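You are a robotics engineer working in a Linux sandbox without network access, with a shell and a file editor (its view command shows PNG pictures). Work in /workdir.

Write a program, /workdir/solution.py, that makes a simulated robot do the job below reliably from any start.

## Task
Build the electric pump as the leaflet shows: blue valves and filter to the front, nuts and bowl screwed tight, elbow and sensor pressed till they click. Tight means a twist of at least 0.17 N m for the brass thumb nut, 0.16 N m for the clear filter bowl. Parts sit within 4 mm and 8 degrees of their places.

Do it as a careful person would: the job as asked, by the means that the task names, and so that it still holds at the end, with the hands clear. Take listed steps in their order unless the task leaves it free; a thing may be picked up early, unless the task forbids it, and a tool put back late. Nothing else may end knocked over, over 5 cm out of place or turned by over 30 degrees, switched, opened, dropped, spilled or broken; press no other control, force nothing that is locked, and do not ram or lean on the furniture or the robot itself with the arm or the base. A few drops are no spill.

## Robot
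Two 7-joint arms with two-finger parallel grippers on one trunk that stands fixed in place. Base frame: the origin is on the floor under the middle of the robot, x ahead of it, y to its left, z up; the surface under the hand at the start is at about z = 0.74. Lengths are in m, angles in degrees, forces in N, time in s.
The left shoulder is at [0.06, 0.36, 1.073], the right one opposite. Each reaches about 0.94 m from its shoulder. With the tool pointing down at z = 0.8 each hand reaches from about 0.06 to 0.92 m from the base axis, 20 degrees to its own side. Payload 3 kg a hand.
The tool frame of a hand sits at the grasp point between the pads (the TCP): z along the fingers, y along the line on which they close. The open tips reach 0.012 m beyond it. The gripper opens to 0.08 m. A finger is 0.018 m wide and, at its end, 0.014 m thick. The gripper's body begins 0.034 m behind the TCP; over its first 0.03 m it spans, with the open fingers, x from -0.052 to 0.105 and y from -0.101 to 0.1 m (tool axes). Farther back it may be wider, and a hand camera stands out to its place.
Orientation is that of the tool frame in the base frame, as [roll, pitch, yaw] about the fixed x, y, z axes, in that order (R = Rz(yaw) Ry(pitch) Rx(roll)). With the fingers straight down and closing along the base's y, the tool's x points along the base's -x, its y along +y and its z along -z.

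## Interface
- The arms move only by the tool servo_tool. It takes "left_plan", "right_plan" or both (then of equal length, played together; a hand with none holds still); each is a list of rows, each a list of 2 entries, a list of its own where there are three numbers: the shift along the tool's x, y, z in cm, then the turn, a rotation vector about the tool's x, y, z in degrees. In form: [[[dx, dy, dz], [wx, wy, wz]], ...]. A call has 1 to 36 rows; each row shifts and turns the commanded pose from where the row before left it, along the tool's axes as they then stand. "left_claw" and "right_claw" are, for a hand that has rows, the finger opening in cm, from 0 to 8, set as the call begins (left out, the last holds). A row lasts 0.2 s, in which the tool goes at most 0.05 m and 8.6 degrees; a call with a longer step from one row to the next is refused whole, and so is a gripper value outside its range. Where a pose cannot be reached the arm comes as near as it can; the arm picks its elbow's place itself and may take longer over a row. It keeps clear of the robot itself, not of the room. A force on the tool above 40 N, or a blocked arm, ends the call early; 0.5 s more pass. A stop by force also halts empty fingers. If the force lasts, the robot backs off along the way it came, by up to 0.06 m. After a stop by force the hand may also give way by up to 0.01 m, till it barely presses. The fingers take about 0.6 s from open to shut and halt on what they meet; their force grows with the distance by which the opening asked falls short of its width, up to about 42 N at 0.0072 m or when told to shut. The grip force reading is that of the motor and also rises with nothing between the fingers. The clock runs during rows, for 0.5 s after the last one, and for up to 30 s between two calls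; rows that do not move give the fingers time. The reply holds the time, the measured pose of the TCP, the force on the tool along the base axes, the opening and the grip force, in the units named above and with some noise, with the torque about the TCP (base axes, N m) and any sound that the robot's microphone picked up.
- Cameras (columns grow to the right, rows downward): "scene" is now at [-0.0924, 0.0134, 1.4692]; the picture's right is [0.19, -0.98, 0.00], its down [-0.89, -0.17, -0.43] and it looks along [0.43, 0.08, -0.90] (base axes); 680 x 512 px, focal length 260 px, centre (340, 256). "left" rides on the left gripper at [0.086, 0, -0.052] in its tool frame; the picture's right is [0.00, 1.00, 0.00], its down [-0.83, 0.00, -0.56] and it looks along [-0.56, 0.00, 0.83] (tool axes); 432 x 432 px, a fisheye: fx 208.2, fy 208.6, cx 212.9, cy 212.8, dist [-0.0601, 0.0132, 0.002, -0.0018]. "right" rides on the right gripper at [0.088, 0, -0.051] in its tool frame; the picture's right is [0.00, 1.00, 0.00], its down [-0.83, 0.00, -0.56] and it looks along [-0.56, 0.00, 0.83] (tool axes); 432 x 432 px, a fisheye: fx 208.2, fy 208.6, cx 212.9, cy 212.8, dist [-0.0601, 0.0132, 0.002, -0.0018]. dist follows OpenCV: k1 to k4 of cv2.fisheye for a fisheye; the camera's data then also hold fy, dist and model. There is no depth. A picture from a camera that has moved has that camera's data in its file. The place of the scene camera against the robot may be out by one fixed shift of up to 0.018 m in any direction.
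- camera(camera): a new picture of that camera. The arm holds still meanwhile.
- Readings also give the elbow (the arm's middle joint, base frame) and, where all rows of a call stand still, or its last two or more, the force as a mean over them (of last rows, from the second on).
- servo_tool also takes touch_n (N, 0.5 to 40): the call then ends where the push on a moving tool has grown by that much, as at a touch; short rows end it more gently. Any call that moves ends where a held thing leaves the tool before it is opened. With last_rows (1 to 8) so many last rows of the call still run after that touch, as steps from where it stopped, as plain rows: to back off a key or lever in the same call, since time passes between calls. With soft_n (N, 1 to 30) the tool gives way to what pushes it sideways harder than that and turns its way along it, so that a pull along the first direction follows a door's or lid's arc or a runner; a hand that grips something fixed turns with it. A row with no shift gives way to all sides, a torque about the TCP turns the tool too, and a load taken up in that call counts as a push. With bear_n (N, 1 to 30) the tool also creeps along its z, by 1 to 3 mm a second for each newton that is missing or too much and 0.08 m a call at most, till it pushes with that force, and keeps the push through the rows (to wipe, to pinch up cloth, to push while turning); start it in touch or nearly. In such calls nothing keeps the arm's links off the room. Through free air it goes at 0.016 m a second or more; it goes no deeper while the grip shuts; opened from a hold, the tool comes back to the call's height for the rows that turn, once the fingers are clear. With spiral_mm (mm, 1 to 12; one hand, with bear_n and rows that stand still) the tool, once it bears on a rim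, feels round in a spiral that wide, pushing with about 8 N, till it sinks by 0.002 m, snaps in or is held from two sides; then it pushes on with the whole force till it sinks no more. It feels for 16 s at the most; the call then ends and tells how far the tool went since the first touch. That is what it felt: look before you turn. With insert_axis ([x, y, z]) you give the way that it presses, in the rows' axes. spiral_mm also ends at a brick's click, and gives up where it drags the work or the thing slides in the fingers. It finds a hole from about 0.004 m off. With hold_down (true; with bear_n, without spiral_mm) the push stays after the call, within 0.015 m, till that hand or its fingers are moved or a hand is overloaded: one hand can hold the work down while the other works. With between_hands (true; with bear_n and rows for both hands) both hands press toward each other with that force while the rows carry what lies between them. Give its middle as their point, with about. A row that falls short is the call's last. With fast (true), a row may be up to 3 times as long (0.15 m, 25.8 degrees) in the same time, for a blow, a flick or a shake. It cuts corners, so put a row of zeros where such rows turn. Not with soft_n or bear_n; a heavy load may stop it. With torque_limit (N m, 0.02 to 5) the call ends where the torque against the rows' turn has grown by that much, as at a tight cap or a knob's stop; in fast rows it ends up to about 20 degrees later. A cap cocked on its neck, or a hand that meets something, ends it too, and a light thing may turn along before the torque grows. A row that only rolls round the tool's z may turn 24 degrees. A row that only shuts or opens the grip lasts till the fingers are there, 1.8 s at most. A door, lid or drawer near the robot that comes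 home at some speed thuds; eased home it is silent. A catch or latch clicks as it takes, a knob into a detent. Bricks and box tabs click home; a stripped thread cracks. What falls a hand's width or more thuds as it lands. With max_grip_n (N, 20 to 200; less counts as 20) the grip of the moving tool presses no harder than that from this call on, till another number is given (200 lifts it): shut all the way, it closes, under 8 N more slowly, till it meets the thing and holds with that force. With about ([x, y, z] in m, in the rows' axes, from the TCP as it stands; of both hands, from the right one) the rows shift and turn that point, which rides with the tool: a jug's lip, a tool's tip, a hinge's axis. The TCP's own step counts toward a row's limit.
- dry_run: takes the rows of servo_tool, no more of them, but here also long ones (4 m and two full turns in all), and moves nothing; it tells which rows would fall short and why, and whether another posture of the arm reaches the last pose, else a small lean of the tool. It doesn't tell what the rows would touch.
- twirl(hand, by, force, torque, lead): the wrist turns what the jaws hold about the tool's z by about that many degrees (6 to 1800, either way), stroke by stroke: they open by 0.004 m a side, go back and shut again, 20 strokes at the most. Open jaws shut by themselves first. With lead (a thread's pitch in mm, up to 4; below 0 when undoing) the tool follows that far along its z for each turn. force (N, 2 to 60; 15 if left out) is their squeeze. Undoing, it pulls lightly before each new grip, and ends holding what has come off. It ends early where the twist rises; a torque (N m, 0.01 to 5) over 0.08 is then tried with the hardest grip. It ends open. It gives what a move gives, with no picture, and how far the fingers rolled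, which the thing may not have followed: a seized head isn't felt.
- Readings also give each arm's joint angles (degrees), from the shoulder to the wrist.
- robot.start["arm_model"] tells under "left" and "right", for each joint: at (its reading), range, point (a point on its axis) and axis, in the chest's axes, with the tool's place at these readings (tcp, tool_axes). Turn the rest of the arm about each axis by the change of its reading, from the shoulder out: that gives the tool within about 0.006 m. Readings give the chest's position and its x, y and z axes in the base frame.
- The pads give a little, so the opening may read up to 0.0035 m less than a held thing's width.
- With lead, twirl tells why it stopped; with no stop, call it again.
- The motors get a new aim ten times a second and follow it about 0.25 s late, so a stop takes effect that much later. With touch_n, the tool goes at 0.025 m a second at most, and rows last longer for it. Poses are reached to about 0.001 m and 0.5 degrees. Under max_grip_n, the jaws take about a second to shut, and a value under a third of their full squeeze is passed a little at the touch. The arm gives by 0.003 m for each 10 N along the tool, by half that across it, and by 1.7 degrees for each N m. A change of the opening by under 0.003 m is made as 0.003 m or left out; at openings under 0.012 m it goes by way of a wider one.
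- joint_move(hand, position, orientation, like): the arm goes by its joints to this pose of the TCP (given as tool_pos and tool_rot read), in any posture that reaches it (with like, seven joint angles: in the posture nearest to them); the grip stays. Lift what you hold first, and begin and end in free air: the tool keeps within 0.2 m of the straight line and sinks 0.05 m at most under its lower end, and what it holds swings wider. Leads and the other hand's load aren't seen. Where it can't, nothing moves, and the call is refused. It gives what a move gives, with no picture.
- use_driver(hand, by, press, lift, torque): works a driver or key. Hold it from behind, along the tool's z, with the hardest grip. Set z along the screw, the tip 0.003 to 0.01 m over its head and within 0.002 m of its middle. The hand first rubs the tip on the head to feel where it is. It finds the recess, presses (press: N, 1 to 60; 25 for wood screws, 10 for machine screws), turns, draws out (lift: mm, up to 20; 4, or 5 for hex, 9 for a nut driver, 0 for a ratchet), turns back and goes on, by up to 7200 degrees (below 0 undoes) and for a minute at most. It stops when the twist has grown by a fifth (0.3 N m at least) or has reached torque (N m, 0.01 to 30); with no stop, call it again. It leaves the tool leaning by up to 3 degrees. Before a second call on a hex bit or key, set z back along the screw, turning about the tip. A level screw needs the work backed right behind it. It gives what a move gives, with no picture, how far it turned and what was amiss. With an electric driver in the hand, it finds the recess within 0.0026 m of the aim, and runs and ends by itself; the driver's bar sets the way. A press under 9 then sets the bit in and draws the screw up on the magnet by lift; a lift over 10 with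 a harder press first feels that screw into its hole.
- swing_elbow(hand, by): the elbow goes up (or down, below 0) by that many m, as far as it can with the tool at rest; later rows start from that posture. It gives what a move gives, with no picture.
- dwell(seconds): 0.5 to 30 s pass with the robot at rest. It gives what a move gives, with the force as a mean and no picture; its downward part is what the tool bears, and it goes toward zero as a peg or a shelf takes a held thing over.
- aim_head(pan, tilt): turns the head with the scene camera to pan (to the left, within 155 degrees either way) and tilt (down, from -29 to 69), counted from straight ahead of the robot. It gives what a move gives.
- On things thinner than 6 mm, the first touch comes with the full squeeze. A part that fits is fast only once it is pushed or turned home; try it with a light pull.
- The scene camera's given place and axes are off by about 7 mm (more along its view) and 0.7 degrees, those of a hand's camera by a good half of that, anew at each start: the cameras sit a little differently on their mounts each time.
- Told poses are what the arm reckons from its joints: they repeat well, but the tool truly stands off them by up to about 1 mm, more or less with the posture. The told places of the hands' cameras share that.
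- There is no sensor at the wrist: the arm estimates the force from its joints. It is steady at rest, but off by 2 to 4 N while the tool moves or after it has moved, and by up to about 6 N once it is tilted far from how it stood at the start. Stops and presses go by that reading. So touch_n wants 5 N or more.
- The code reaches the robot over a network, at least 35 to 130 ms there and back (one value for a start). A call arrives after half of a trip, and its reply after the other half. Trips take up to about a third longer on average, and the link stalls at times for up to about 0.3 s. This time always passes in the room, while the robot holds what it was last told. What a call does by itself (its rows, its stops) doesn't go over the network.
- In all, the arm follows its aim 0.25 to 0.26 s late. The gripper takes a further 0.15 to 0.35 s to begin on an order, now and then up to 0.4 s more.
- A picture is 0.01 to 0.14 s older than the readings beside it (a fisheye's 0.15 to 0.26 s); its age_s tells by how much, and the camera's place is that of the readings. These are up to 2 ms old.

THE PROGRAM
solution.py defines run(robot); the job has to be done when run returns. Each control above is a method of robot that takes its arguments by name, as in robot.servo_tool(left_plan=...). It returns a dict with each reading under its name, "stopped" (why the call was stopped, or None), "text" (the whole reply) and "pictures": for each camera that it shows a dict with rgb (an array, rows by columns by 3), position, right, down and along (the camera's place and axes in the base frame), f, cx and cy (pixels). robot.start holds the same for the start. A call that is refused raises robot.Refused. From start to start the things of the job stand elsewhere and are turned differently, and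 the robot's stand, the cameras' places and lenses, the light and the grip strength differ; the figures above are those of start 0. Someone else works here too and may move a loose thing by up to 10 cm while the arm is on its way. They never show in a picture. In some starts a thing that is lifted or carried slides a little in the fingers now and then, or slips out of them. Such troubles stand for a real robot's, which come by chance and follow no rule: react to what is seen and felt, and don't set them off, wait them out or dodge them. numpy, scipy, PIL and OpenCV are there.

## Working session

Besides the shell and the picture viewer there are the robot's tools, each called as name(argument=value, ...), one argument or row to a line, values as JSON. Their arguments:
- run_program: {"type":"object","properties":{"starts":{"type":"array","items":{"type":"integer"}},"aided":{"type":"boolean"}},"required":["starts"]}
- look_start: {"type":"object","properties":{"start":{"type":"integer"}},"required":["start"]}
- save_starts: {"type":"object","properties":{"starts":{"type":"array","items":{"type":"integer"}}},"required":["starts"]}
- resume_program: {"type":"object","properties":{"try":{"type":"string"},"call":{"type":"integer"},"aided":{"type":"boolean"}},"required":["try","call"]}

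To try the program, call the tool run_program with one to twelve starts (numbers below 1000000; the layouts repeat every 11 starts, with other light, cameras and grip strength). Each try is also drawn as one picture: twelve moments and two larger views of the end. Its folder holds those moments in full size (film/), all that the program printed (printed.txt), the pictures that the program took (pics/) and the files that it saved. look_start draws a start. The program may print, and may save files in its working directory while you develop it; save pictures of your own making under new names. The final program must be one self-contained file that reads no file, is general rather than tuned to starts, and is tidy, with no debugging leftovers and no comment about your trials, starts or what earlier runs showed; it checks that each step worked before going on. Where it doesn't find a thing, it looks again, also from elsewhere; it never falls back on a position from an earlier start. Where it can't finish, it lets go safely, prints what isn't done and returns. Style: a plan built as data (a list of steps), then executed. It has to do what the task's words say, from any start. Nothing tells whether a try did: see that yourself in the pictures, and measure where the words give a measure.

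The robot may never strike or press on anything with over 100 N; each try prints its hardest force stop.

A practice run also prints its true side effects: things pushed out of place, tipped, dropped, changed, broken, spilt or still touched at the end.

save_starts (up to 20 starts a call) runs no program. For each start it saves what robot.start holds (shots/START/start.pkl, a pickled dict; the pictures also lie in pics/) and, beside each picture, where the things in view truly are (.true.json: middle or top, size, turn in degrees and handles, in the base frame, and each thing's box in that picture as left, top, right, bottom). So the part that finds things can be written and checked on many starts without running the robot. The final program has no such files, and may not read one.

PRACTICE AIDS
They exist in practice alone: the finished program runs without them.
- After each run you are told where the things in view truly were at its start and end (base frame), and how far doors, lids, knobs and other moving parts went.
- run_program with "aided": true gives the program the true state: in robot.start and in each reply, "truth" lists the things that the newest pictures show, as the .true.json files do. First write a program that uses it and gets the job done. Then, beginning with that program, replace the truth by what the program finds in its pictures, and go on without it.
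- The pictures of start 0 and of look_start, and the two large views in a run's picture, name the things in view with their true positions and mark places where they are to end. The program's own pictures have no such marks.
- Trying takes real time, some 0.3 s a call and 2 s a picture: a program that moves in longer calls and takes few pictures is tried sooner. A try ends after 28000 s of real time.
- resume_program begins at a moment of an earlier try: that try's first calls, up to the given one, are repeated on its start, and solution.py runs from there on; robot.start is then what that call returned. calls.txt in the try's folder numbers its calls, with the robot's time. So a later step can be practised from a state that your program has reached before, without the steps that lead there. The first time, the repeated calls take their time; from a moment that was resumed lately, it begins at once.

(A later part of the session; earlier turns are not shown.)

```bash
cd /workdir; cat src/i_job.py
```

```text
# ---------------------------------------------------------------- doing the job

# Places of the tool from which to look: x and y in the pump's frame, height over the table, yaw, opening.
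HIGH_VIEWS = {"left": [(-60, -40, 310, 15, 80), (60, -20, 310, 30, 40)],
              "right": [(380, -80, 310, 0, 80), (280, -60, 310, 20, 40)]}
BENCH_VIEWS = {"left": [(-380, -80, 225, 0, 25), (-230, -80, 225, 0, 80), (-80, -70, 225, -15, 50), (30, 40, 235, -20, 25)],
               "right": [(380, -90, 225, 10, 50), (230, -90, 225, 0, 25), (100, -70, 225, 15, 80),
                         (140, 60, 225, 35, 50), (290, 50, 225, 10, 25)]}
STAND_VIEWS = [(0, 0, 225, -100, 80), (0, 0, 225, 80, 80)]
# Where to begin the search: for the stand from the mat, for each arm's leaflet from the stand.
STAND_NEAR, LEAFLET_NEAR = (-240, -20, STAND_HEIGHT), {"left": (-279, 56, -STAND_HEIGHT), "right": (640, 50, -STAND_HEIGHT)}
# The force of a touch; how high a part may stay over its seat; how far it may be turned there, and be twisted at a time.
TOUCH, SEATED, ALIGNED, TWIST = 6, 2.5, 4, 24
ATTEMPTS = 40


class Hopeless(Exception):
    """There is nothing left to try."""


@dataclass
class Load:
    """A part in a hand: its pose in the tool's frame, the opening with which it was taken and where it is to go."""
    arm: Arm
    kind: Kind
    held: np.ndarray
    opening: float
    transfer: Transfer
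    setbacks: int = 0

    @property
    def points(self):
        return np.vstack([hand(self.opening), apply(self.held, self.kind.shape.skin[:, :3])])


class Job:
    """Carries out the steps, looking and feeling as it goes."""

    def __init__(self, robot):
        self.robot = robot
        self.arms = [Arm(robot, name) for name in ("left", "right")]
        self.bench = self.load = self.aim = None

    # ------------------------------------------------------------ getting about

    def park(self, arm):
        if distance(arm.tool, arm.parking) > 20:
            self.steer(arm, arm.parking)
        if abs(arm.upper_twist) > 25:
            arm.straighten()
            self.check_load()

    def travel(self, arm, goal, **options):
        self.park(next(other for other in self.arms if other is not arm))
        if arm.askew() and distance(arm.tool, goal) > 100:
            self.park(arm)
        self.steer(arm, goal, **options)

    def steer(self, arm, goal, opening=None):
        loaded = self.load and self.load.arm is arm
        points = self.load.points if loaded else hand(arm.opening, opening or arm.opening)
        terrain = self.bench.terrain()
        way = arm.route(goal, terrain, points)
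        if way is None and arm.route(arm.parking, terrain, points) is None:
            self.check_load(arm.move(shift(-40, 0, 30) @ arm.tool, 3, touch_n=TOUCH + 2))
            way = arm.route(goal, terrain, points)
        if way is None:
            raise Trouble("there is no free way for the hand")
        stopped = arm.follow(way, opening=opening)
        if loaded:
            self.check_load(stopped)
        if stopped or distance(arm.tool, goal) > 12:
            self.rise(arm, 320, touch_n=20)
            if arm.tool[2, 3] > terrain.table + 300:
                arm.straighten()
            self.check_load()
            raise Trouble(f"the hand did not arrive: {stopped}")

    def sink(self, arm, height, step=2):
        """Lowers the tool gently to the height; tells whether it touched something."""
        stopped = arm.move(raised(arm.tool, height - arm.tool[2, 3]), step, touch_n=TOUCH)
        self.check_load(stopped)
        return bool(stopped)

    def rise(self, arm, height, **options):
        """Lifts the tool, slowly at first."""
        goal = arm.above(arm.tool, height)
        ease = raised(arm.tool, min(20, goal[2, 3] - arm.tool[2, 3]))
        return arm.follow(arm.between(arm.tool, ease, 5) + arm.between(ease, goal, 15), **options)

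    # ------------------------------------------------------------ looking

    def tour(self, arm, views):
        """Pictures from the places, or from as near to them as the arm comes."""
        pictures = []
        for x, y, height, yaw, opening in views:
            goal = shift(apply(self.bench.pump, (x, y, height - STAND_HEIGHT))) @ turn(Z, yaw) @ DOWN
            inward = unit((arm.shoulder + 520 * X - goal[:3, 3]) * (1, 1, 0))
            goals = np.array([shift(inward * pull) @ goal for pull in range(0, 240, 15)])
            goals = goals[arm.slack(goals) > 8]
            if len(goals):
                with contextlib.suppress(Trouble):
                    self.travel(arm, goals[0], opening=opening)
                    pictures.append(arm.look())
        return pictures

    def look_aside(self, arm, tool, opening=None):
        """A picture, in a list, from a little to one side of the tool's pose."""
        across = unit(np.cross(tool[:3, 1], Z))
        for ahead, aside in itertools.product((45, 0, -45), (50, -50)):
            goal = shift(ahead * across + aside * tool[:3, 1] + 15 * Z) @ tool
            if arm.slack(goal) > 3 and self.bench.terrain().room(hand(opening or arm.opening), goal) >= 8:
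                with contextlib.suppress(Trouble):
                    self.travel(arm, goal, opening=opening)
                    return [arm.look()]
        return []

    def find_bench(self):
        """Finds the mat with the head's camera."""
        mat = find_mat(Picture(self.robot.start["pictures"]["scene"], Eye()))
        for pan, tilt in itertools.product((0, -25, 25), (60, 45)):
            if mat is None:
                for arm in self.arms:
                    arm.move(arm.parking)
                self.robot.aim_head(pan=pan, tilt=tilt)
                mat = find_mat(Picture(self.robot.camera(camera="scene")["pictures"]["scene"], Eye()))
        if mat is None:
            raise Hopeless("the mat with the parts is not to be seen")
        self.bench = Bench(mat @ shift(STAND_NEAR), mat, PLAN)

    def find_stand(self, arm):
        """Finds the motor stand, looking along the bench for it if need be."""
        bench = self.bench
        for aside in (0, -120, 120, -240):
            bench.pump = bench.mat @ shift(STAND_NEAR) @ shift(aside, 0, 0)
            pictures = self.first_look(arm)
            score, bench.pump = locate(pictures, STAND, bench.pump, 110, range(-12, 13, 4))
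            if score > FAIR:
                return pictures
        raise Hopeless("the motor stand is not to be seen")

    def first_look(self, arm):
        pictures = self.tour(arm, HIGH_VIEWS[arm.name])
        if not pictures:
            raise Hopeless(f"the {arm.name} hand cannot get over the bench")
        find_pads(pictures)
        learn_cast(pictures, self.bench.mat)
        return pictures

    def survey(self):
        """Looks over the bench, learns how the hands' cameras sit and finds the parts."""
        self.find_bench()
        bench, (left, right), pictures = self.bench, self.arms, {}
        for arm in self.arms:
            views = self.find_stand(arm) if arm is left else self.first_look(arm)
            screens = [(STAND, bench.pump)]
            bench.leaflets.append(locate(views, LEAFLET, bench.pump @ shift(LEAFLET_NEAR[arm.name]), 90, range(-18, 19, 3), screens)[1])
            pictures[arm] = views + self.tour(arm, BENCH_VIEWS[arm.name] + STAND_VIEWS * (arm is left))
        bench.mat = locate(pictures[right][:2], MAT, bench.mat, 45, range(-6, 7, 2), screens)[1]
        bench.pump, bench.mat = calibrate(pictures[left] + pictures[right], bench.pump, bench.mat)
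        bench.mat_home = bench.mat
        for views in pictures.values():
            learn_cast(views, bench.mat)
        bench.update(pictures[left] + pictures[right])

    def look_round(self, arm, place):
        """Looks for missing parts round a place."""
        x, y, _ = apply(inverse(self.bench.pump), place)
        views = [(x + dx, np.clip(y + dy, -200, 70), 215, yaw, 60) for dx, dy, yaw in ((-60, -60, -15), (60, -60, 15), (0, 50, 0))]
        self.bench.update(self.tour(arm, views), place, 260)

    def search(self, kind):
        """Looks over the whole bench for a missing part, from other places each time."""
        for dx, dy, spin in ((0, 0, 0), (-60, -40, 30), (60, 30, -30)):
            for arm in sorted(self.arms, key=lambda arm: -distance(arm.tool, arm.parking)):
                views = [(x + dx, y + dy, height - 15, yaw + spin, opening) for x, y, height, yaw, opening in BENCH_VIEWS[arm.name]]
                pictures = self.tour(arm, views)
                self.bench.update(pictures, np.mean([p.camera[:3, 3] for p in pictures] or [arm.shoulder], axis=0), 450)
                if any(part.kind is kind for part in self.bench.loose):
                    return True
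            self.bench.refuted.clear()
        return False

    # ------------------------------------------------------------ taking and setting down

    def fetch(self, step):
        """Takes a part for the step, or does what has to be done before one can be taken."""
        bench = self.bench
        if not any(part.kind is step.kind for part in bench.loose) and not self.search(step.kind):
            raise Hopeless(f"no {step.kind.name} is to be found")
        part, move = choose(bench, self.arms, step)
        if move is None:
            bench.loose.remove(part)
            raise Trouble(f"there is no way to take the {part.kind.name}")
        if part is None:
            self.slide_mat(move)
        elif isinstance(move, Slide):
            self.slide(part, move)
        else:
            self.grasp(part, move)
            self.check_load(self.rise(move.arm, 25))

    def approach(self, arm, part, tool, opening):
        """Brings the hand over the tool's pose and looks closely at the part and its neighbours."""
        bench, hover, place = self.bench, arm.above(tool, HOVER), part.centre
        self.aim = arm, tool
        pictures = self.look_aside(arm, hover, opening)
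        self.travel(arm, hover, opening=opening)
        pictures.append(arm.look())
        bench.review(pictures, part, closely=True)
        bench.update(pictures, place, 170, done=part)
        if part not in bench.loose:
            if not any(other.kind is part.kind for other in bench.loose):
                self.look_round(arm, place)
            raise Trouble(f"the {part.kind.name} is no longer there")

    def recheck(self, arm, part, planned, tool, *openings):
        """Makes sure that the tool's pose, as the close look has it, is still much like the planned one and has room."""
        if (distance(tool, planned) > 10 or swerve(tool, planned) > 8 or arm.slack(tool) < -2
                or self.bench.terrain(part).hits(hand(*openings), tool)):
            raise Trouble(f"the {part.kind.name} lies otherwise than it seemed")

    def descend(self, arm, part, tool, beyond=0):
        """Lowers the empty hand to the tool's pose at the part; to be sure of the ground, it may feel for it beyond."""
        part.views = []
        arm.move(raised(tool, arm.tool[2, 3] - tool[2, 3]), 5)
        for height, pace in ((18, 4), (-beyond, 2), (0, 2)):
            if arm.tool[2, 3] > tool[2, 3] + height + 1.5:
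                arm.move(raised(tool, height), pace, touch_n=TOUCH + 1)
        if arm.tool[2, 3] > tool[2, 3] + SEATED:
            self.rise(arm, HOVER)
            raise Trouble(f"the fingers met something on their way to the {part.kind.name}")

    def drag(self, arm, way, force):
        row = row_between(arm.tool, shift(way / (ROWS_PER_CALL - 6)) @ arm.tool)
        arm.bear([STILL] * 6 + [row] * (ROWS_PER_CALL - 6), force)
        self.rise(arm, HOVER)

    def slide(self, part, slide):
        arm, place = slide.arm, part.centre
        self.approach(arm, part, slide.tool, WIDEST)
        tool = shift(part.centre - place) @ slide.tool
        self.recheck(arm, part, slide.tool, tool, WIDEST)
        self.descend(arm, part, tool, beyond=4)
        self.drag(arm, slide.way, 5)
        pose = slid(part, slide.way, self.bench.terrain(part))
        part.pose = shift(slide.way) @ part.pose if pose is None else pose
        if self.bench.on_mat(part):
            self.follow_mat(arm, slide.way)

    def slide_mat(self, slide):
        arm, height = slide.arm, slide.tool[2, 3]
        self.travel(arm, arm.above(slide.tool, HOVER), opening=0)
        self.sink(arm, height + 12, 4) or self.sink(arm, height - 5, 1.5)
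        if arm.tool[2, 3] > height + 4:
            self.look_round(arm, slide.tool[:3, 3])
            raise Trouble("the fingers met something on their way to the mat")
        self.drag(arm, slide.way, 12)
        self.follow_mat(arm, slide.way)

    def follow_mat(self, arm, way=0 * X):
        """Sees where the mat is after it may have been drawn along the way, or pushed about."""
        bench = self.bench
        x, y, _ = apply(inverse(bench.pump), bench.mat[:3, 3])
        pictures = self.tour(arm, [(x, y - 90, 290, 0, 80), (x, y - 40, 290, 30, 80)])
        if pictures:
            reach, screens = np.linalg.norm(way) / 2 + 40, [(STAND, bench.pump)]
            self.bench = bench.with_mat(locate(pictures, MAT, shift(way / 2) @ bench.mat, reach, range(-12, 13, 3), screens)[1])

    def put_back_mat(self):
        with contextlib.suppress(self.robot.Refused):
            self.follow_mat(self.arms[1])
        for _ in range(4):
            way = (self.bench.mat_home - self.bench.mat)[:3, 3]
            slide = np.linalg.norm(way) > 15 and choose_mat_slide(self.bench, self.arms, way)
            if slide:
                with contextlib.suppress(Trouble, self.robot.Refused):
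                    self.slide_mat(slide)

    def grasp(self, part, transfer):
        arm, planned, terrain = transfer.arm, transfer.start @ transfer.grip, self.bench.terrain(part)
        room = min(2, terrain.room(fingers(transfer.width + TAKING_GAP), planned))
        gap = next((g for g in (18, 14, 10) if terrain.room(fingers(transfer.width + g), planned) >= room), TAKING_GAP)
        opening = min(transfer.width + gap, WIDEST)
        self.approach(arm, part, planned, opening)
        start = nearest_likeness(part.kind, part.pose, transfer.start)
        tool = start @ transfer.grip
        thin = apply(start, part.kind.shape.corners)[:, 2].max() < terrain.height(apply(tool, fingers(opening))).min() + 6.5
        self.recheck(arm, part, planned, tool, transfer.width, opening)
        self.descend(arm, part, tool, beyond=3 * thin)
        self.shut(part, start, transfer)

    def shut(self, part, pose, transfer):
        """Shuts the fingers on the part, which has this pose."""
        arm, opening = transfer.arm, transfer.arm.opening
        arm.servo([STILL], opening=0)
        if not -4 < arm.opening - transfer.width < 2:
            arm.servo([STILL], opening=opening)
            self.rise(arm, HOVER)
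            part.misses += 1
            if part.misses > 1:
                self.bench.forget(part)
            if self.bench.on_mat(part):
                self.follow_mat(arm)
            raise Trouble(f"the fingers missed the {part.kind.name}")
        held = inverse(arm.tool) @ pose
        held[1, 3] = inverse(transfer.grip)[1, 3]
        self.bench.loose.remove(part)
        self.load = Load(arm, part.kind, held, arm.opening, transfer)

    def check_load(self, stopped=None):
        """Makes sure that the part is still in the fingers; if not, looks for it."""
        load = self.load
        if load and ("left the tool" in (stopped or "") or load.arm.opening < load.opening - 5):
            self.load, place = None, load.arm.tool[:3, 3]
            self.bench.refuted.clear()
            self.rise(load.arm, HOVER)
            self.look_round(load.arm, place)
            raise Trouble(f"the {load.kind.name} slipped out of the fingers")

    def bring(self, height):
        """Carries the part to so high over its goal, sees how it is held and returns the tool's pose at the goal."""
        load, arm, end = self.load, self.load.arm, self.load.transfer.end
        self.aim = arm, end @ inverse(load.held)
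        self.travel(arm, arm.above(end @ inverse(load.held), height))
        load.held = see_held(arm.look(), load.kind, load.held)
        tool = end @ inverse(load.held)
        if arm.slack(tool) < -2 or self.bench.terrain().hits(hand(load.opening + LEAVING_GAP), raised(tool, 3)):
            load.transfer = None
            raise Trouble(f"the {load.kind.name} has turned in the fingers")
        self.check_load(arm.move(raised(tool, max(arm.tool[2, 3] - tool[2, 3], height - 8)), 5))
        return tool

    def release(self):
        """Opens the fingers, lifts the hand and returns the part, which is loose again."""
        load, self.load = self.load, None
        part = Part(load.kind, load.arm.tool @ load.held)
        self.bench.loose.append(part)
        load.arm.servo([STILL] * 2, opening=max(load.arm.opening, load.opening + LEAVING_GAP + 1.5))
        self.rise(load.arm, HOVER)
        return part

    def find_rest(self):
        """Chooses where to set the part down with the grip that the hand has on it."""
        load, terrain = self.load, self.bench.terrain()
        grips = Grips(inverse(load.held)[None], np.array([load.opening + 1]), np.zeros(1))
        for poses in way_stations(self.bench, terrain, load.kind, [load.arm]):
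            cost, end = Station(load.arm, grips, np.vstack([likenesses(load.kind, p) for p in poses]), terrain).best(0)
            if end is not None:
                return Transfer(cost, load.arm, grips.poses[0], grips.widths[0], None, end)
        pose = load.arm.tool @ load.held
        low = raised(pose, -apply(load.arm.tool, load.points)[:, 2].min())
        place = next(self.bench.spots(terrain, load.kind, [load.arm], 1))
        return Transfer(0, load.arm, grips.poses[0], grips.widths[0], None, shift(place - (*pose[:2, 3], 0)) @ low)

    def set_down(self):
        load = self.load
        load.transfer = load.transfer or self.find_rest()
        tool = self.bring(HOVER)
        self.sink(load.arm, tool[2, 3] + 12, 4) or self.sink(load.arm, tool[2, 3] - 8, 1.5)
        self.release()

    # ------------------------------------------------------------ fitting

    def seat(self, step):
        return self.bench.pump @ shift(step.seat)

    def feel(self, arm, radius):
        """Bears down lightly and feels round for the hole; tells whether the part is caught in it."""
        stopped = arm.bear([STILL] * 2, 10, spiral_mm=radius)
        self.check_load(stopped)
        return "two sides" in (stopped or "")

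    def insert(self, step):
        """Lowers the part into its seat, feeling for the way in wherever it stays too high."""
        load, arm, centre = self.load, self.load.arm, step.kind.shape.centre
        drop = round(apply(load.transfer.end, centre)[2] - apply(self.seat(step), centre)[2], 1)
        sure = -np.inf if step.thread else drop + min(SEATED, 0.7 * step.leeway)
        for radius in (4, 6, 8):
            tool = self.bring(step.entry - drop + 18)
            home, caught = tool[2, 3] - drop, False
            self.check_load(arm.move(raised(tool, step.entry - drop + 3), 3, touch_n=TOUCH))
            touched = arm.move(raised(tool, 0 if drop else -8), 2, touch_n=TOUCH)
            self.check_load(touched)
            first = arm.tool[2, 3]
            for _ in range(3):
                height = arm.tool[2, 3] - home
                if not touched or height < sure:
                    break
                caught = self.feel(arm, radius)
                if not drop + SEATED < arm.tool[2, 3] - home < height - 1:
                    break
                touched = self.sink(arm, home + (drop or -8))
            if (arm.tool[2, 3] - home < min(drop + step.leeway, step.entry + (1 if caught else -SEATED))
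                    or caught and first - arm.tool[2, 3] > step.entry / 2 + 0.8):
                return
            self.check_load(self.rise(arm, 12))
        load.transfer = None
        raise Trouble(f"the {step.kind.name} does not find its way in")

    def screw(self, step):
        """Turns the part down till it is tight; takes it off again if the thread does not run."""
        arm, thread, rolled = self.load.arm, step.thread, 0
        turns = 360 * thread.length / thread.pitch
        while rolled < 1.7 * turns:
            reply = arm.read(self.robot.twirl(hand=arm.name, by=min(1800, 1.7 * turns), force=30, torque=thread.torque, lead=thread.pitch))
            rolled += max(reply["fingers rolled"], 100)
            if "twist" in (reply["stopped"] or ""):
                if rolled > 0.6 * turns:
                    return
                break
        arm.read(self.robot.twirl(hand=arm.name, by=-min(1800, rolled + 180), force=30, lead=-thread.pitch))
        arm.servo([STILL], opening=0)
        self.check_load(self.rise(arm, 25, touch_n=15))
        raise Trouble(f"the thread of the {step.kind.name} does not run")

    def press(self, step):
        """Presses the part till it clicks, or till a light pull shows that it is fast."""
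        arm = self.load.arm
        for force in (20, 30):
            if not arm.latched:
                arm.bear([STILL] * 8, force)
        if not arm.latched:
            arm.move(raised(arm.tool, -12), 0.5, touch_n=36)
        if not arm.latched:
            arm.bear([STILL] * 8, 1)
            if not arm.move(raised(arm.tool, 8), 1, touch_n=12):
                raise Trouble(f"the {step.kind.name} does not click")
            arm.bear([STILL] * 8, 20)
            arm.latched = True

    def inspect(self, arm, part, step):
        """How the part sits after the hand has let go of it: in its seat, unless it is clearly seen higher up."""
        kind, seat = step.kind, self.seat(step)
        views, screens = [arm.look()] + self.look_aside(arm, arm.tool), self.bench.screens(seat[:3, 3], part)
        spins = range(0, 360 // kind.turns, 10) if step.click else [0]
        lifts = np.vstack([square(1, 1) + Z * height for height in np.arange(4.5, step.entry + 3, 1.5)])
        _, low = max((scan(views, kind.shape, seat @ turn(Z, spin), square(1, 1), screens) for spin in spins), key=lambda r: r[0])
        seated, high = (settle(views, kind, pose, screens) for pose in (low, scan(views, kind.shape, low, lifts, screens)[1]))
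        return high if high.merit > seated.merit + 0.08 else seated

    def confirm(self, arm, part, seen, step):
        """Makes sure that the part is in its seat; if it does not show well there, that it is not somewhere near instead."""
        bench, offset = self.bench, seen.pose[:3, 3] - self.seat(step)[:3, 3]
        if seen.score < step.shows:
            bench.forget(part)
            self.look_round(arm, part.centre)
            if seen.score < HOPELESS - 0.05 or not bench.missing()[step.kind]:
                raise Trouble(f"the {step.kind.name} did not stay in its seat")
            bench.loose.append(part)
        elif seen.score > FAIR and not step.click and max(offset[2] - min(step.leeway, 4), np.hypot(*offset[:2]) - 3.5) > 1.5:
            part.pose = seen.pose
            raise Trouble(f"the {step.kind.name} does not sit right")

    def click_in(self, step):
        """Presses the part home, but not before it is seen to point the right way: it can hardly be turned afterwards."""
        arm, transfer, seat, tool = self.load.arm, self.load.transfer, self.seat(step), self.load.arm.tool
        for may_twist in [True] * 4 + [False] * 3:
            part = self.release()
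            seen = self.inspect(arm, part, step)
            if not arm.latched:
                self.confirm(arm, part, seen, step)
            part.pose = nearest_likeness(step.kind, seen.pose, transfer.end)
            error = heading((inverse(transfer.end) @ part.pose)[:3, 0])
            if abs(error) > TWIST and not arm.latched:
                raise Trouble(f"the {step.kind.name} points the wrong way")
            twist = np.clip(error, -TWIST, TWIST) if may_twist and abs(error) > ALIGNED + 3 * arm.latched else 0
            if arm.latched and not twist:
                return
            way = [seat @ turn(Z, twist * t) @ inverse(seat) @ tool for t in np.linspace(0.5, -0.5, 11)]
            self.travel(arm, arm.above(way[0], HOVER))
            self.descend(arm, part, way[0])
            self.shut(part, part.pose, transfer)
            if twist:
                arm.follow(way[1:], torque_limit=0.8)
            else:
                self.press(step)
        raise Trouble(f"the {step.kind.name} does not stay clicked in")

    def fit(self, step):
        """Fits the part that the hand holds, makes sure that it sits and returns it."""
        arm, seat = self.load.arm, self.seat(step)
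        arm.latched = False
        self.insert(step)
        if step.click:
            try:
                self.click_in(step)
            except Trouble:
                if self.load or not arm.latched:
                    raise
            part = next(p for p in self.bench.loose if p.kind is step.kind)
        elif step.thread:
            self.screw(step)
            part, seat = self.release(), raised(seat, -step.thread.length)
        else:
            part = self.release()
            self.confirm(arm, part, self.inspect(arm, part, step), step)
        part.pose = seat
        return part

    # ------------------------------------------------------------ step by step

    def carry_out(self, step):
        for arm in self.arms:
            arm.setbacks.clear()
        for _ in range(ATTEMPTS):
            goal, self.aim = self.load and self.load.transfer and self.load.transfer.step, None
            try:
                if self.load is None:
                    self.fetch(step)
                elif goal is None:
                    self.set_down()
                elif goal is step:
                    return self.bench.build_in(self.fit(step))
                else:
                    self.fit(goal)
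            except (Trouble, self.robot.Refused) as trouble:
                print(f"{step.name}: {trouble}")
                self.note_setback()
        raise Hopeless("too many setbacks")

    def note_setback(self):
        """Sees to it that what has gone wrong is not tried the same way for ever."""
        if self.aim:
            arm, tool = self.aim
            arm.setbacks.append(tool)
        if self.load:
            self.load.setbacks += 1
            if self.load.setbacks > 1:
                self.load.transfer = None

    def withdraw(self):
        """Sets down what is still held, puts the mat back and takes the hands away."""
        for _ in range(3):
            with contextlib.suppress(Trouble, self.robot.Refused):
                if self.load:
                    self.load.transfer = None
                    self.set_down()
        with contextlib.suppress(Trouble, self.robot.Refused):
            if self.load:
                self.sink(self.load.arm, self.bench.pump[2, 3] - STAND_HEIGHT)
                self.release()
        if self.bench:
            self.put_back_mat()
            for arm in self.arms * 2:
                with contextlib.suppress(Trouble, self.robot.Refused):
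                    self.park(arm)


def run(robot):
    job, steps = Job(robot), collections.deque(PLAN)
    try:
        job.survey()
        while steps:
            job.carry_out(steps[0])
            steps.popleft()
    except Exception as reason:
        print(f"Stopped: {reason}.  Not done: {'; '.join(step.name for step in steps)}.")
    else:
        print("The pump is built.")
    job.withdraw()
```

```bash
cd /workdir; cat src/e_arm.py src/g_bench.py
```

```text
# ---------------------------------------------------------------- arms

UPPER_ARM, FOREARM, FOREARM_CRANK, WRIST_OFFSET, HAND_LENGTH = 326.6, 392.8, 12.1, 88, 207
ROW_SHIFT, ROW_TURN, ROWS_PER_CALL = 45, 8, 36
TRAVEL_HEIGHT, ARM_ROOM = 50, 5
STILL = [[0, 0, 0], [0, 0, 0]]
# Where a hand waits, seen from its shoulder, and the joint angles that it is to have there.
PARKING, PARKING_JOINTS = (275, 0, 305), (0, -39, 0, 108, 0, 111, 0)


def row_between(a, b):
    step = inverse(a) @ b
    return [(step[:3, 3] / 10).tolist(), rotvec(step).tolist()]


Posture = collections.namedtuple("Posture", "slack wrist outward forearm elbow twist")


class Arm:
    """One arm: its readings, its reach and its moves."""

    def __init__(self, robot, name):
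        self.robot, self.name, self.eye = robot, name, Eye()
        model = robot.start["arm_model"][name]
        self.shoulder = (np.array(model["point"][0]) + robot.start["chest position"]) * 1000
        sense = -np.sign(np.dot(model["axis"][6], model["tool_axes"][2]))
        self.twist_range = sorted(sense * np.array(model["range"][6]))
        self.parking = shift(self.shoulder + PARKING) @ DOWN
        self.latched, self.setbacks = False, []
        self.read(robot.start)

    def read(self, reply):
        self.tool = shift(np.array(reply[self.name + "_tool_pos"]) * 1000)
        self.tool[:3, :3] = Rotation.from_euler("xyz", reply[self.name + "_tool_rot"], degrees=True).as_matrix()
        self.opening = reply[self.name + "_width"] * 1000
        self.elbow = np.array(reply[self.name + "_elbow"]) * 1000
        self.upper_twist = reply[self.name + "_joint angles"][2]
        return self.hear(reply)

    def hear(self, reply):
        """Keeps track of whether the last sound was that of a part snapping in or of one popping out."""
        snap, pop = (str(reply.get("heard")).rfind(sound) for sound in ("snap", "pop"))
        self.latched = self.latched if snap == pop else snap > pop
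        return reply

    def look(self):
        reply = self.hear(self.robot.camera(camera=self.name))
        return Picture(reply["pictures"][self.name], self.eye, self.tool, self.opening)

    def posture(self, tools):
        """How the arm stands for tool poses when its elbow is up, and the slack that is left to the joints."""
        x, z = tools[..., :3, 0], tools[..., :3, 2]
        flange = tools[..., :3, 3] - HAND_LENGTH * z
        forearm = unit(flange - self.shoulder)
        for _ in range(6):
            outward = unit(forearm - z * (forearm * z).sum(-1, keepdims=True))
            wrist = flange - WRIST_OFFSET * outward
            span = np.linalg.norm(wrist - self.shoulder, axis=-1, keepdims=True)
            line = (wrist - self.shoulder) / span
            up = unit(Z - line * line[..., 2:])
            slope = np.arccos(np.clip((FOREARM ** 2 + span ** 2 - UPPER_ARM ** 2) / (2 * FOREARM * span), -1, 1))
            forearm = line * np.cos(slope + np.radians(FOREARM_CRANK)) - up * np.sin(slope + np.radians(FOREARM_CRANK))
        elbow = wrist - FOREARM * (line * np.cos(slope) - up * np.sin(slope))
        low, high = self.twist_range
        middle = (low + high) / 2
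        twist = np.degrees(np.arctan2((np.cross(outward, x) * z).sum(-1), -(outward * x).sum(-1)))
        twist = (twist - middle + 180) % 360 - 180 + middle
        bend = angle_between(forearm, z)
        roll = angle_between(np.cross(forearm, z), np.cross(line, -up))
        slack = np.min([UPPER_ARM + FOREARM - 4 - span[..., 0], span[..., 0] - 260, bend - 10, 165 - bend,
                        120 - roll, twist - low - 6, high - 6 - twist], axis=0)
        return Posture(slack, wrist, outward, forearm, elbow, twist)

    def slack(self, tools):
        return self.posture(tools).slack

    def askew(self):
        """Whether the joints have strayed far from the posture that is reckoned with."""
        return abs(self.upper_twist) > 65 or self.posture(self.tool).elbow[2] - self.elbow[2] > 60

    def straighten(self):
        """Goes by the joints to the parking place and its posture."""
        angles = Rotation.from_matrix(self.parking[:3, :3]).as_euler("xyz", degrees=True)
        with contextlib.suppress(self.robot.Refused):
            self.read(self.robot.joint_move(hand=self.name, position=(self.parking[:3, 3] / 1000).tolist(),
                                            orientation=angles.tolist(), like=list(PARKING_JOINTS)))

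    def unease(self, tools, slack):
        """The cost of tool poses near the joints' limits, and of those like one with which something has gone wrong."""
        alike = [(np.linalg.norm(tools[:, :3, 3] - p[:3, 3], axis=1) < 25) & ((tools[:, :3, :3] * p[:3, :3]).sum((1, 2)) > 2.7)
                 for p in self.setbacks]
        return np.where(slack > 0, 0.1 * np.maximum(0, 15 - slack) + 2 * np.sum(alike, axis=0), np.inf)

    def links(self, tool):
        """Points on the wrist and the forearm."""
        posture = self.posture(tool)
        hinge = np.cross(tool[:3, 2], posture.outward)
        return posture.wrist + np.vstack([points @ [axis, hinge, np.cross(axis, hinge)]
                                          for points, axis in ((WRIST, posture.outward), (SLEEVE, posture.forearm))])

    def between(self, a, b, step=ROW_SHIFT, angle=ROW_TURN):
        """The poses on the way from a to b.  A long way turns as the last joint allows."""
        leans = [swing(-Z, p[:3, 2]) for p in (a, b)]
        spins = [heading(-(inverse(lean) @ p)[:3, 0]) for lean, p in zip(leans, (a, b))]
        bearings = [heading(p[:3, 3] - self.shoulder) for p in (a, b)]
        short = swerve(a, b) < 20 and abs(bearings[1] - bearings[0]) < 20
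        wanted = 0 if short else np.diff(self.posture(np.array([a, b])).twist + bearings)[0]
        spin = (spins[1] - spins[0] - wanted + 180) % 360 - 180 + wanted
        first, last = rotvec(leans[0]), rotvec(leans[1])
        n = int(max(distance(a, b) / step, (abs(spin) + np.linalg.norm(last - first)) / angle)) + 1
        return [shift(a[:3, 3] + t * (b[:3, 3] - a[:3, 3])) @ turn(first + t * (last - first))
                @ turn(Z, spins[0] + t * spin) @ DOWN for t in np.arange(1, n + 1) / n]

    def servo(self, rows, opening=None, **options):
        options[self.name + "_plan"] = rows
        if opening is not None:
            options[self.name + "_claw"] = float(np.clip(opening, 0, 80)) / 10
        return self.read(self.robot.servo_tool(**options))

    def bear(self, rows, force, **options):
        """Plays the rows while pushing straight down; tells why it stopped, or None."""
        return self.servo(rows, bear_n=force, insert_axis=(-self.tool[2, :3]).tolist(), **options)["stopped"]

    def follow(self, poses, **options):
        """Moves through the poses; tells why it stopped, or None."""
        while poses:
            poses = self.between(self.tool, poses[0], ROW_SHIFT + 4, ROW_TURN + 0.5) + poses[1:]
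            way, poses = [self.tool] + poses[:ROWS_PER_CALL], poses[ROWS_PER_CALL:]
            stopped = self.servo([row_between(a, b) for a, b in zip(way, way[1:])], **options)["stopped"]
            if stopped:
                return stopped
            if distance(self.tool, way[-1]) > 15 or swerve(self.tool, way[-1]) > 4:
                return "the arm fell short"
        return None

    def move(self, goal, step=ROW_SHIFT, **options):
        return self.follow(self.between(self.tool, goal, step), **options)

    def above(self, pose, height):
        """The pose raised by the height, or by as much of it as is in reach."""
        poses = np.array([raised(pose, lift) for lift in np.linspace(0, height, 8)])
        slack = self.slack(poses)
        return poses[np.minimum.accumulate(slack) >= min(0, slack[0])][-1]

    def route(self, goal, terrain, points):
        """A way up, across and down to the goal that keeps the points (tool frame) clear; None if there is none."""
        def clear(poses, margin, points=points):
            return all(apply(p, points)[:, 2].min() > terrain.table + TRAVEL_HEIGHT and terrain.keeps(margin, points, p).all()
                       and terrain.keeps(max(margin, ARM_ROOM), self.links(p)).all() for p in poses)

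        def exits(pose, margin):
            """Places straight above the pose, each with the next clear place from there, which lies nearer by a wall."""
            column = np.array([raised(pose, lift) for lift in range(0, 300, 15)])
            column = column[np.minimum.accumulate(self.slack(column)) > floor]
            roomy = points[terrain.keeps(margin, points, column[-1])]
            for corner in column if len(roomy) else ():
                ahead = itertools.takewhile(lambda p: clear([p], margin, roomy), (shift(-x * X) @ corner for x in range(0, 60, 8)))
                yield from itertools.islice(((corner, p) for p in ahead if clear([p], margin)), 1)

        start = self.tool
        floor = min(0, self.slack(start), self.slack(goal)) - 2
        toward = unit(((start + goal)[:3, 3] / 2 - self.shoulder) * (1, 1, 0))
        for margin in (14, 8, 5, 2):
            ends = [list(exits(pose, margin)) for pose in (start, goal)]
            for detour, level in itertools.product((False, True), np.arange(780, 1150, 25)) if all(ends) else ():
                (up, first), (down, last) = (min(end, key=lambda pair: abs(pair[0][2, 3] - level)) for end in ends)
                stops = [first, last]
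                if detour:
                    middle = self.between(first, last, 15)
                    spin = turn(Z, heading(-middle[len(middle) // 2][:3, 0]))
                    stops.insert(1, shift(*(self.shoulder + 540 * toward)[:2], level) @ spin @ DOWN)
                pairs = list(zip(stops, stops[1:]))
                legs = [self.between(start, up, 25), *(self.between(a, b) for a, b in pairs), self.between(down, goal, 25)]
                if (self.slack(np.vstack(legs)).min() > floor and clear(np.vstack(legs[1:-1]), margin)
                        and all(clear(self.between(a, b, margin + 2, margin / 3), margin) for a, b in pairs)):
                    legs[1:1] = [self.between(up, first, 15)] * (distance(up, first) > 1)
                    legs[-1:-1] = [self.between(last, down, 15)] * (distance(last, down) > 1)
                    return [pose for leg in legs for pose in leg + leg[-1:] * (len(leg) > 1)]
        return None


# ---------------------------------------------------------------- what is known of the bench

class Bench:
    """The places of the furnishings and of the parts, as far as they have been seen."""

    def __init__(self, pump, mat, steps):
        self.pump, self.mat, self.mat_home, self.leaflets = pump, mat, mat, []
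        self.kit = collections.Counter(step.kind for step in steps)
        self.seats = [(step.kind, seat) for step in steps for seat in (step.seat, *step.spares)]
        self.loose, self.built, self.refuted = [], [], []

    def missing(self):
        return self.kit - collections.Counter(p.kind for p in self.loose + self.built)

    def things(self, *but):
        return [(STAND, self.pump), (MAT, self.mat)] + [p.thing for p in self.loose + self.built if p not in but]

    def terrain(self, *but):
        return Terrain(self.pump, self.things(*but) + [(LEAFLET_ROOM, pose) for pose in self.leaflets])

    def on_mat(self, part):
        return (np.abs(apply(inverse(self.mat), part.centre)[:2]) < np.divide(MAT_SIZE, 2)).all()

    def with_mat(self, pose):
        """The bench after the mat has gone to the pose with all that lies on it."""
        bench, move = copy.copy(self), pose @ inverse(self.mat)
        bench.mat, bench.loose = pose, [replace(p, pose=move @ p.pose, views=[]) if self.on_mat(p) else p for p in self.loose]
        return bench

    def screens(self, place=None, but=None):
        """The things that may hide something near the place."""
        things = self.things(but) + [(LEAFLET, pose) for pose in self.leaflets]
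        return [(shape, pose) for shape, pose in things
                if place is None or np.linalg.norm(apply(pose, shape.centre) - place) < shape.radius + 110]

    def surfaces(self, places):
        """The tops on which a part may lie, from the table up: their heights and how far inside them the places are."""
        stack = max([self.pump[2, 3]] + [p.pose[2, 3] + p.kind.holds[0].z[1] for p in self.built if p.kind.holds[0].length])
        tops = [(raised(self.pump, -STAND_HEIGHT), (1e4, 1e4)), (raised(self.mat, MAT_HEIGHT), MAT_SIZE),
                (self.mat @ shift(RAILS), (16, 16)), (raised(self.pump, -80), (140, 84)),
                (raised(self.pump, stack - self.pump[2, 3]), (104, 56))]
        return [(top[2, 3], (np.divide(size, 2) - np.abs(apply(inverse(top), places)[..., :2])).min(-1)) for top, size in tops]

    def levels(self, kind, place):
        """The heights on which a part of this kind may rest at the place."""
        if any(np.linalg.norm(apply(inverse(self.mat), place)[:2] - at) < 6 for _, _, at in CUPS):
            return [self.mat[2, 3] + CUP_FLOOR]
        levels = []
        for height, inside in self.surfaces(place):
            if inside > -12:
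                levels = [*levels, height] if inside < 12 else [height]
        seats = [apply(self.pump, seat) for other, seat in self.seats if other is kind]
        return levels + [seat[2] for seat in seats if np.linalg.norm((seat - place)[:2]) < 8]

    def cells(self):
        """A grid of places on the bench's surfaces, and which of them the walls and leaflets leave free."""
        grid = np.meshgrid(np.arange(-560, 560, CELL), np.arange(TABLE_FRONT - 5, BACK_WALL, CELL), [0])
        cells = apply(self.pump, np.stack(grid, -1)[:, :, 0])
        for height, inside in self.surfaces(cells):
            cells[inside > 0, 2] = height
        bare = Terrain(self.pump, [(LEAFLET_ROOM, pose) for pose in self.leaflets])
        return cells, bare.height(cells, 3) < bare.table + 1

    def review(self, pictures, part, closely=False):
        """Looks for a loose part where it was last seen, and forgets it if it is not there."""
        screens = self.screens(part.centre, part)
        views = best_views(pictures, part.centre, screens, 4)
        if not views:
            return
        now = self.match_again(views, part, screens, closely)
        if closely and part.views and now.score > POOR and np.linalg.norm((now.centre - part.centre)[:2]) < 7:
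            views += part.views[:4]
            now = self.match_again(views, now, screens, closely)
        rivals = {p.kind for p in self.loose if p.kind.paints == part.kind.paints} - {part.kind} if closely else ()
        for kind in rivals:
            if identify(views, kind, part.centre, self.levels(kind, part.centre), screens).merit > now.merit + 0.07:
                self.loose = [p for p in self.loose if p.kind is not kind or p.score > PLAIN]
                now.score = 0
        if now.score < POOR:
            self.forget(part)
        elif closely or len(views) > 1:
            part.pose, part.score, part.views = now.pose, now.score, views * closely

    def match_again(self, views, part, screens, thoroughly):
        """The part fitted to the views as it lay; tried in all the ways in which it can lie if that fits badly, or if so asked."""
        now = settle(views, part.kind, part.pose, screens)
        if thoroughly or now.score < FAIR:
            anew = identify(views, part.kind, part.centre, self.levels(part.kind, part.centre), screens)
            return anew if anew.merit > now.merit - 0.08 else now
        return now

    def forget(self, part):
        self.loose.remove(part)
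        self.refuted.append(part)

    def is_refuted(self, kind, place):
        return any(p.kind is kind and np.linalg.norm((p.centre - place)[:2]) < 8 for p in self.refuted)

    def build_in(self, part):
        self.loose.remove(part)
        self.built.append(part)

    def update(self, pictures, focus=None, reach=np.inf, done=None):
        """Checks the loose parts within reach of the focus against the pictures and finds the missing ones there."""
        focus = self.pump[:3, 3] if focus is None else focus
        for part in [p for p in self.loose if p is not done and np.linalg.norm((p.centre - focus)[:2]) < 0.7 * reach]:
            self.review(pictures, part)
        for large in (True, False):
            wanted = {kind: n for kind, n in self.missing().items() if (kind.shape.radius > 40) == large}
            if wanted:
                cells, usable = self.cells()
                usable &= np.linalg.norm((cells - focus)[..., :2], axis=-1) < reach
                if large or not self.built:
                    usable &= cells[..., 2] < self.pump[2, 3] - 1
                self.detect(pictures, wanted, cells, usable, FAINT if reach > 300 else FAIR)

    def vacant(self, kind, place):
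        column = place + np.outer(range(2, 30, 4), Z)
        taken = any(p.kind.shape.meets(apply(inverse(p.pose), column)) for p in self.loose + self.built)
        return not taken and not self.is_refuted(kind, place)

    def detect(self, pictures, wanted, cells, usable, least):
        """Adds to the loose parts the best matches for the wanted kinds (with their numbers) on the usable cells."""
        guesses = []
        for kind, places in likely_places(pictures, wanted, cells, usable, self.screens()).items():
            rivals = sum(n for other, n in wanted.items() if other.paints[0] == kind.paints[0])
            places = list(itertools.islice((p for p in places if self.vacant(kind, p[1])), rivals + 2))
            for merit, place in places:
                screens = self.screens(place)
                views = best_views(pictures, place + Z * 17, screens, 4)
                if views and merit > 0.3 * places[:rivals][-1][0]:
                    part = identify(views, kind, place, self.levels(kind, place), screens)
                    if POOR < part.score < PLAIN and np.linalg.norm((part.centre - place)[:2]) > 0.3 * kind.shape.radius + 3:
                        part = better(part, identify(views, kind, part.centre, self.levels(kind, part.centre), screens))
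                    guesses.append(part)
        for part in sorted(guesses, key=lambda p: -p.score):
            if (part.score > least and self.missing()[part.kind] and not self.is_refuted(part.kind, part.centre)
                    and not any(overlap(part, p) for p in self.loose + self.built)):
                self.loose.append(part)

    def spots(self, terrain, kind, arms, count):
        """Free level places on which to set a part down, those first that the arms reach best."""
        cells, usable = self.cells()
        places = cells[::4, ::4][usable[::4, ::4]]
        room = terrain.level_radius(places) - kind.shape.radius
        far = np.max([np.linalg.norm((places - arm.shoulder)[:, :2], axis=1) for arm in arms], axis=0)
        merit = np.minimum(room, 55) - 0.3 * np.maximum(far - 680, 0) - 0.02 * np.linalg.norm(places - self.pump[:3, 3], axis=1)
        merit[(room < 6) | (np.abs(terrain.height(places) - places[:, 2]) > 1)] = -np.inf
        for _ in range(count):
            if merit.max() > -np.inf:
                place = places[merit.argmax()]
                merit[np.linalg.norm(places - place, axis=1) < 70] = -np.inf
                yield place
```

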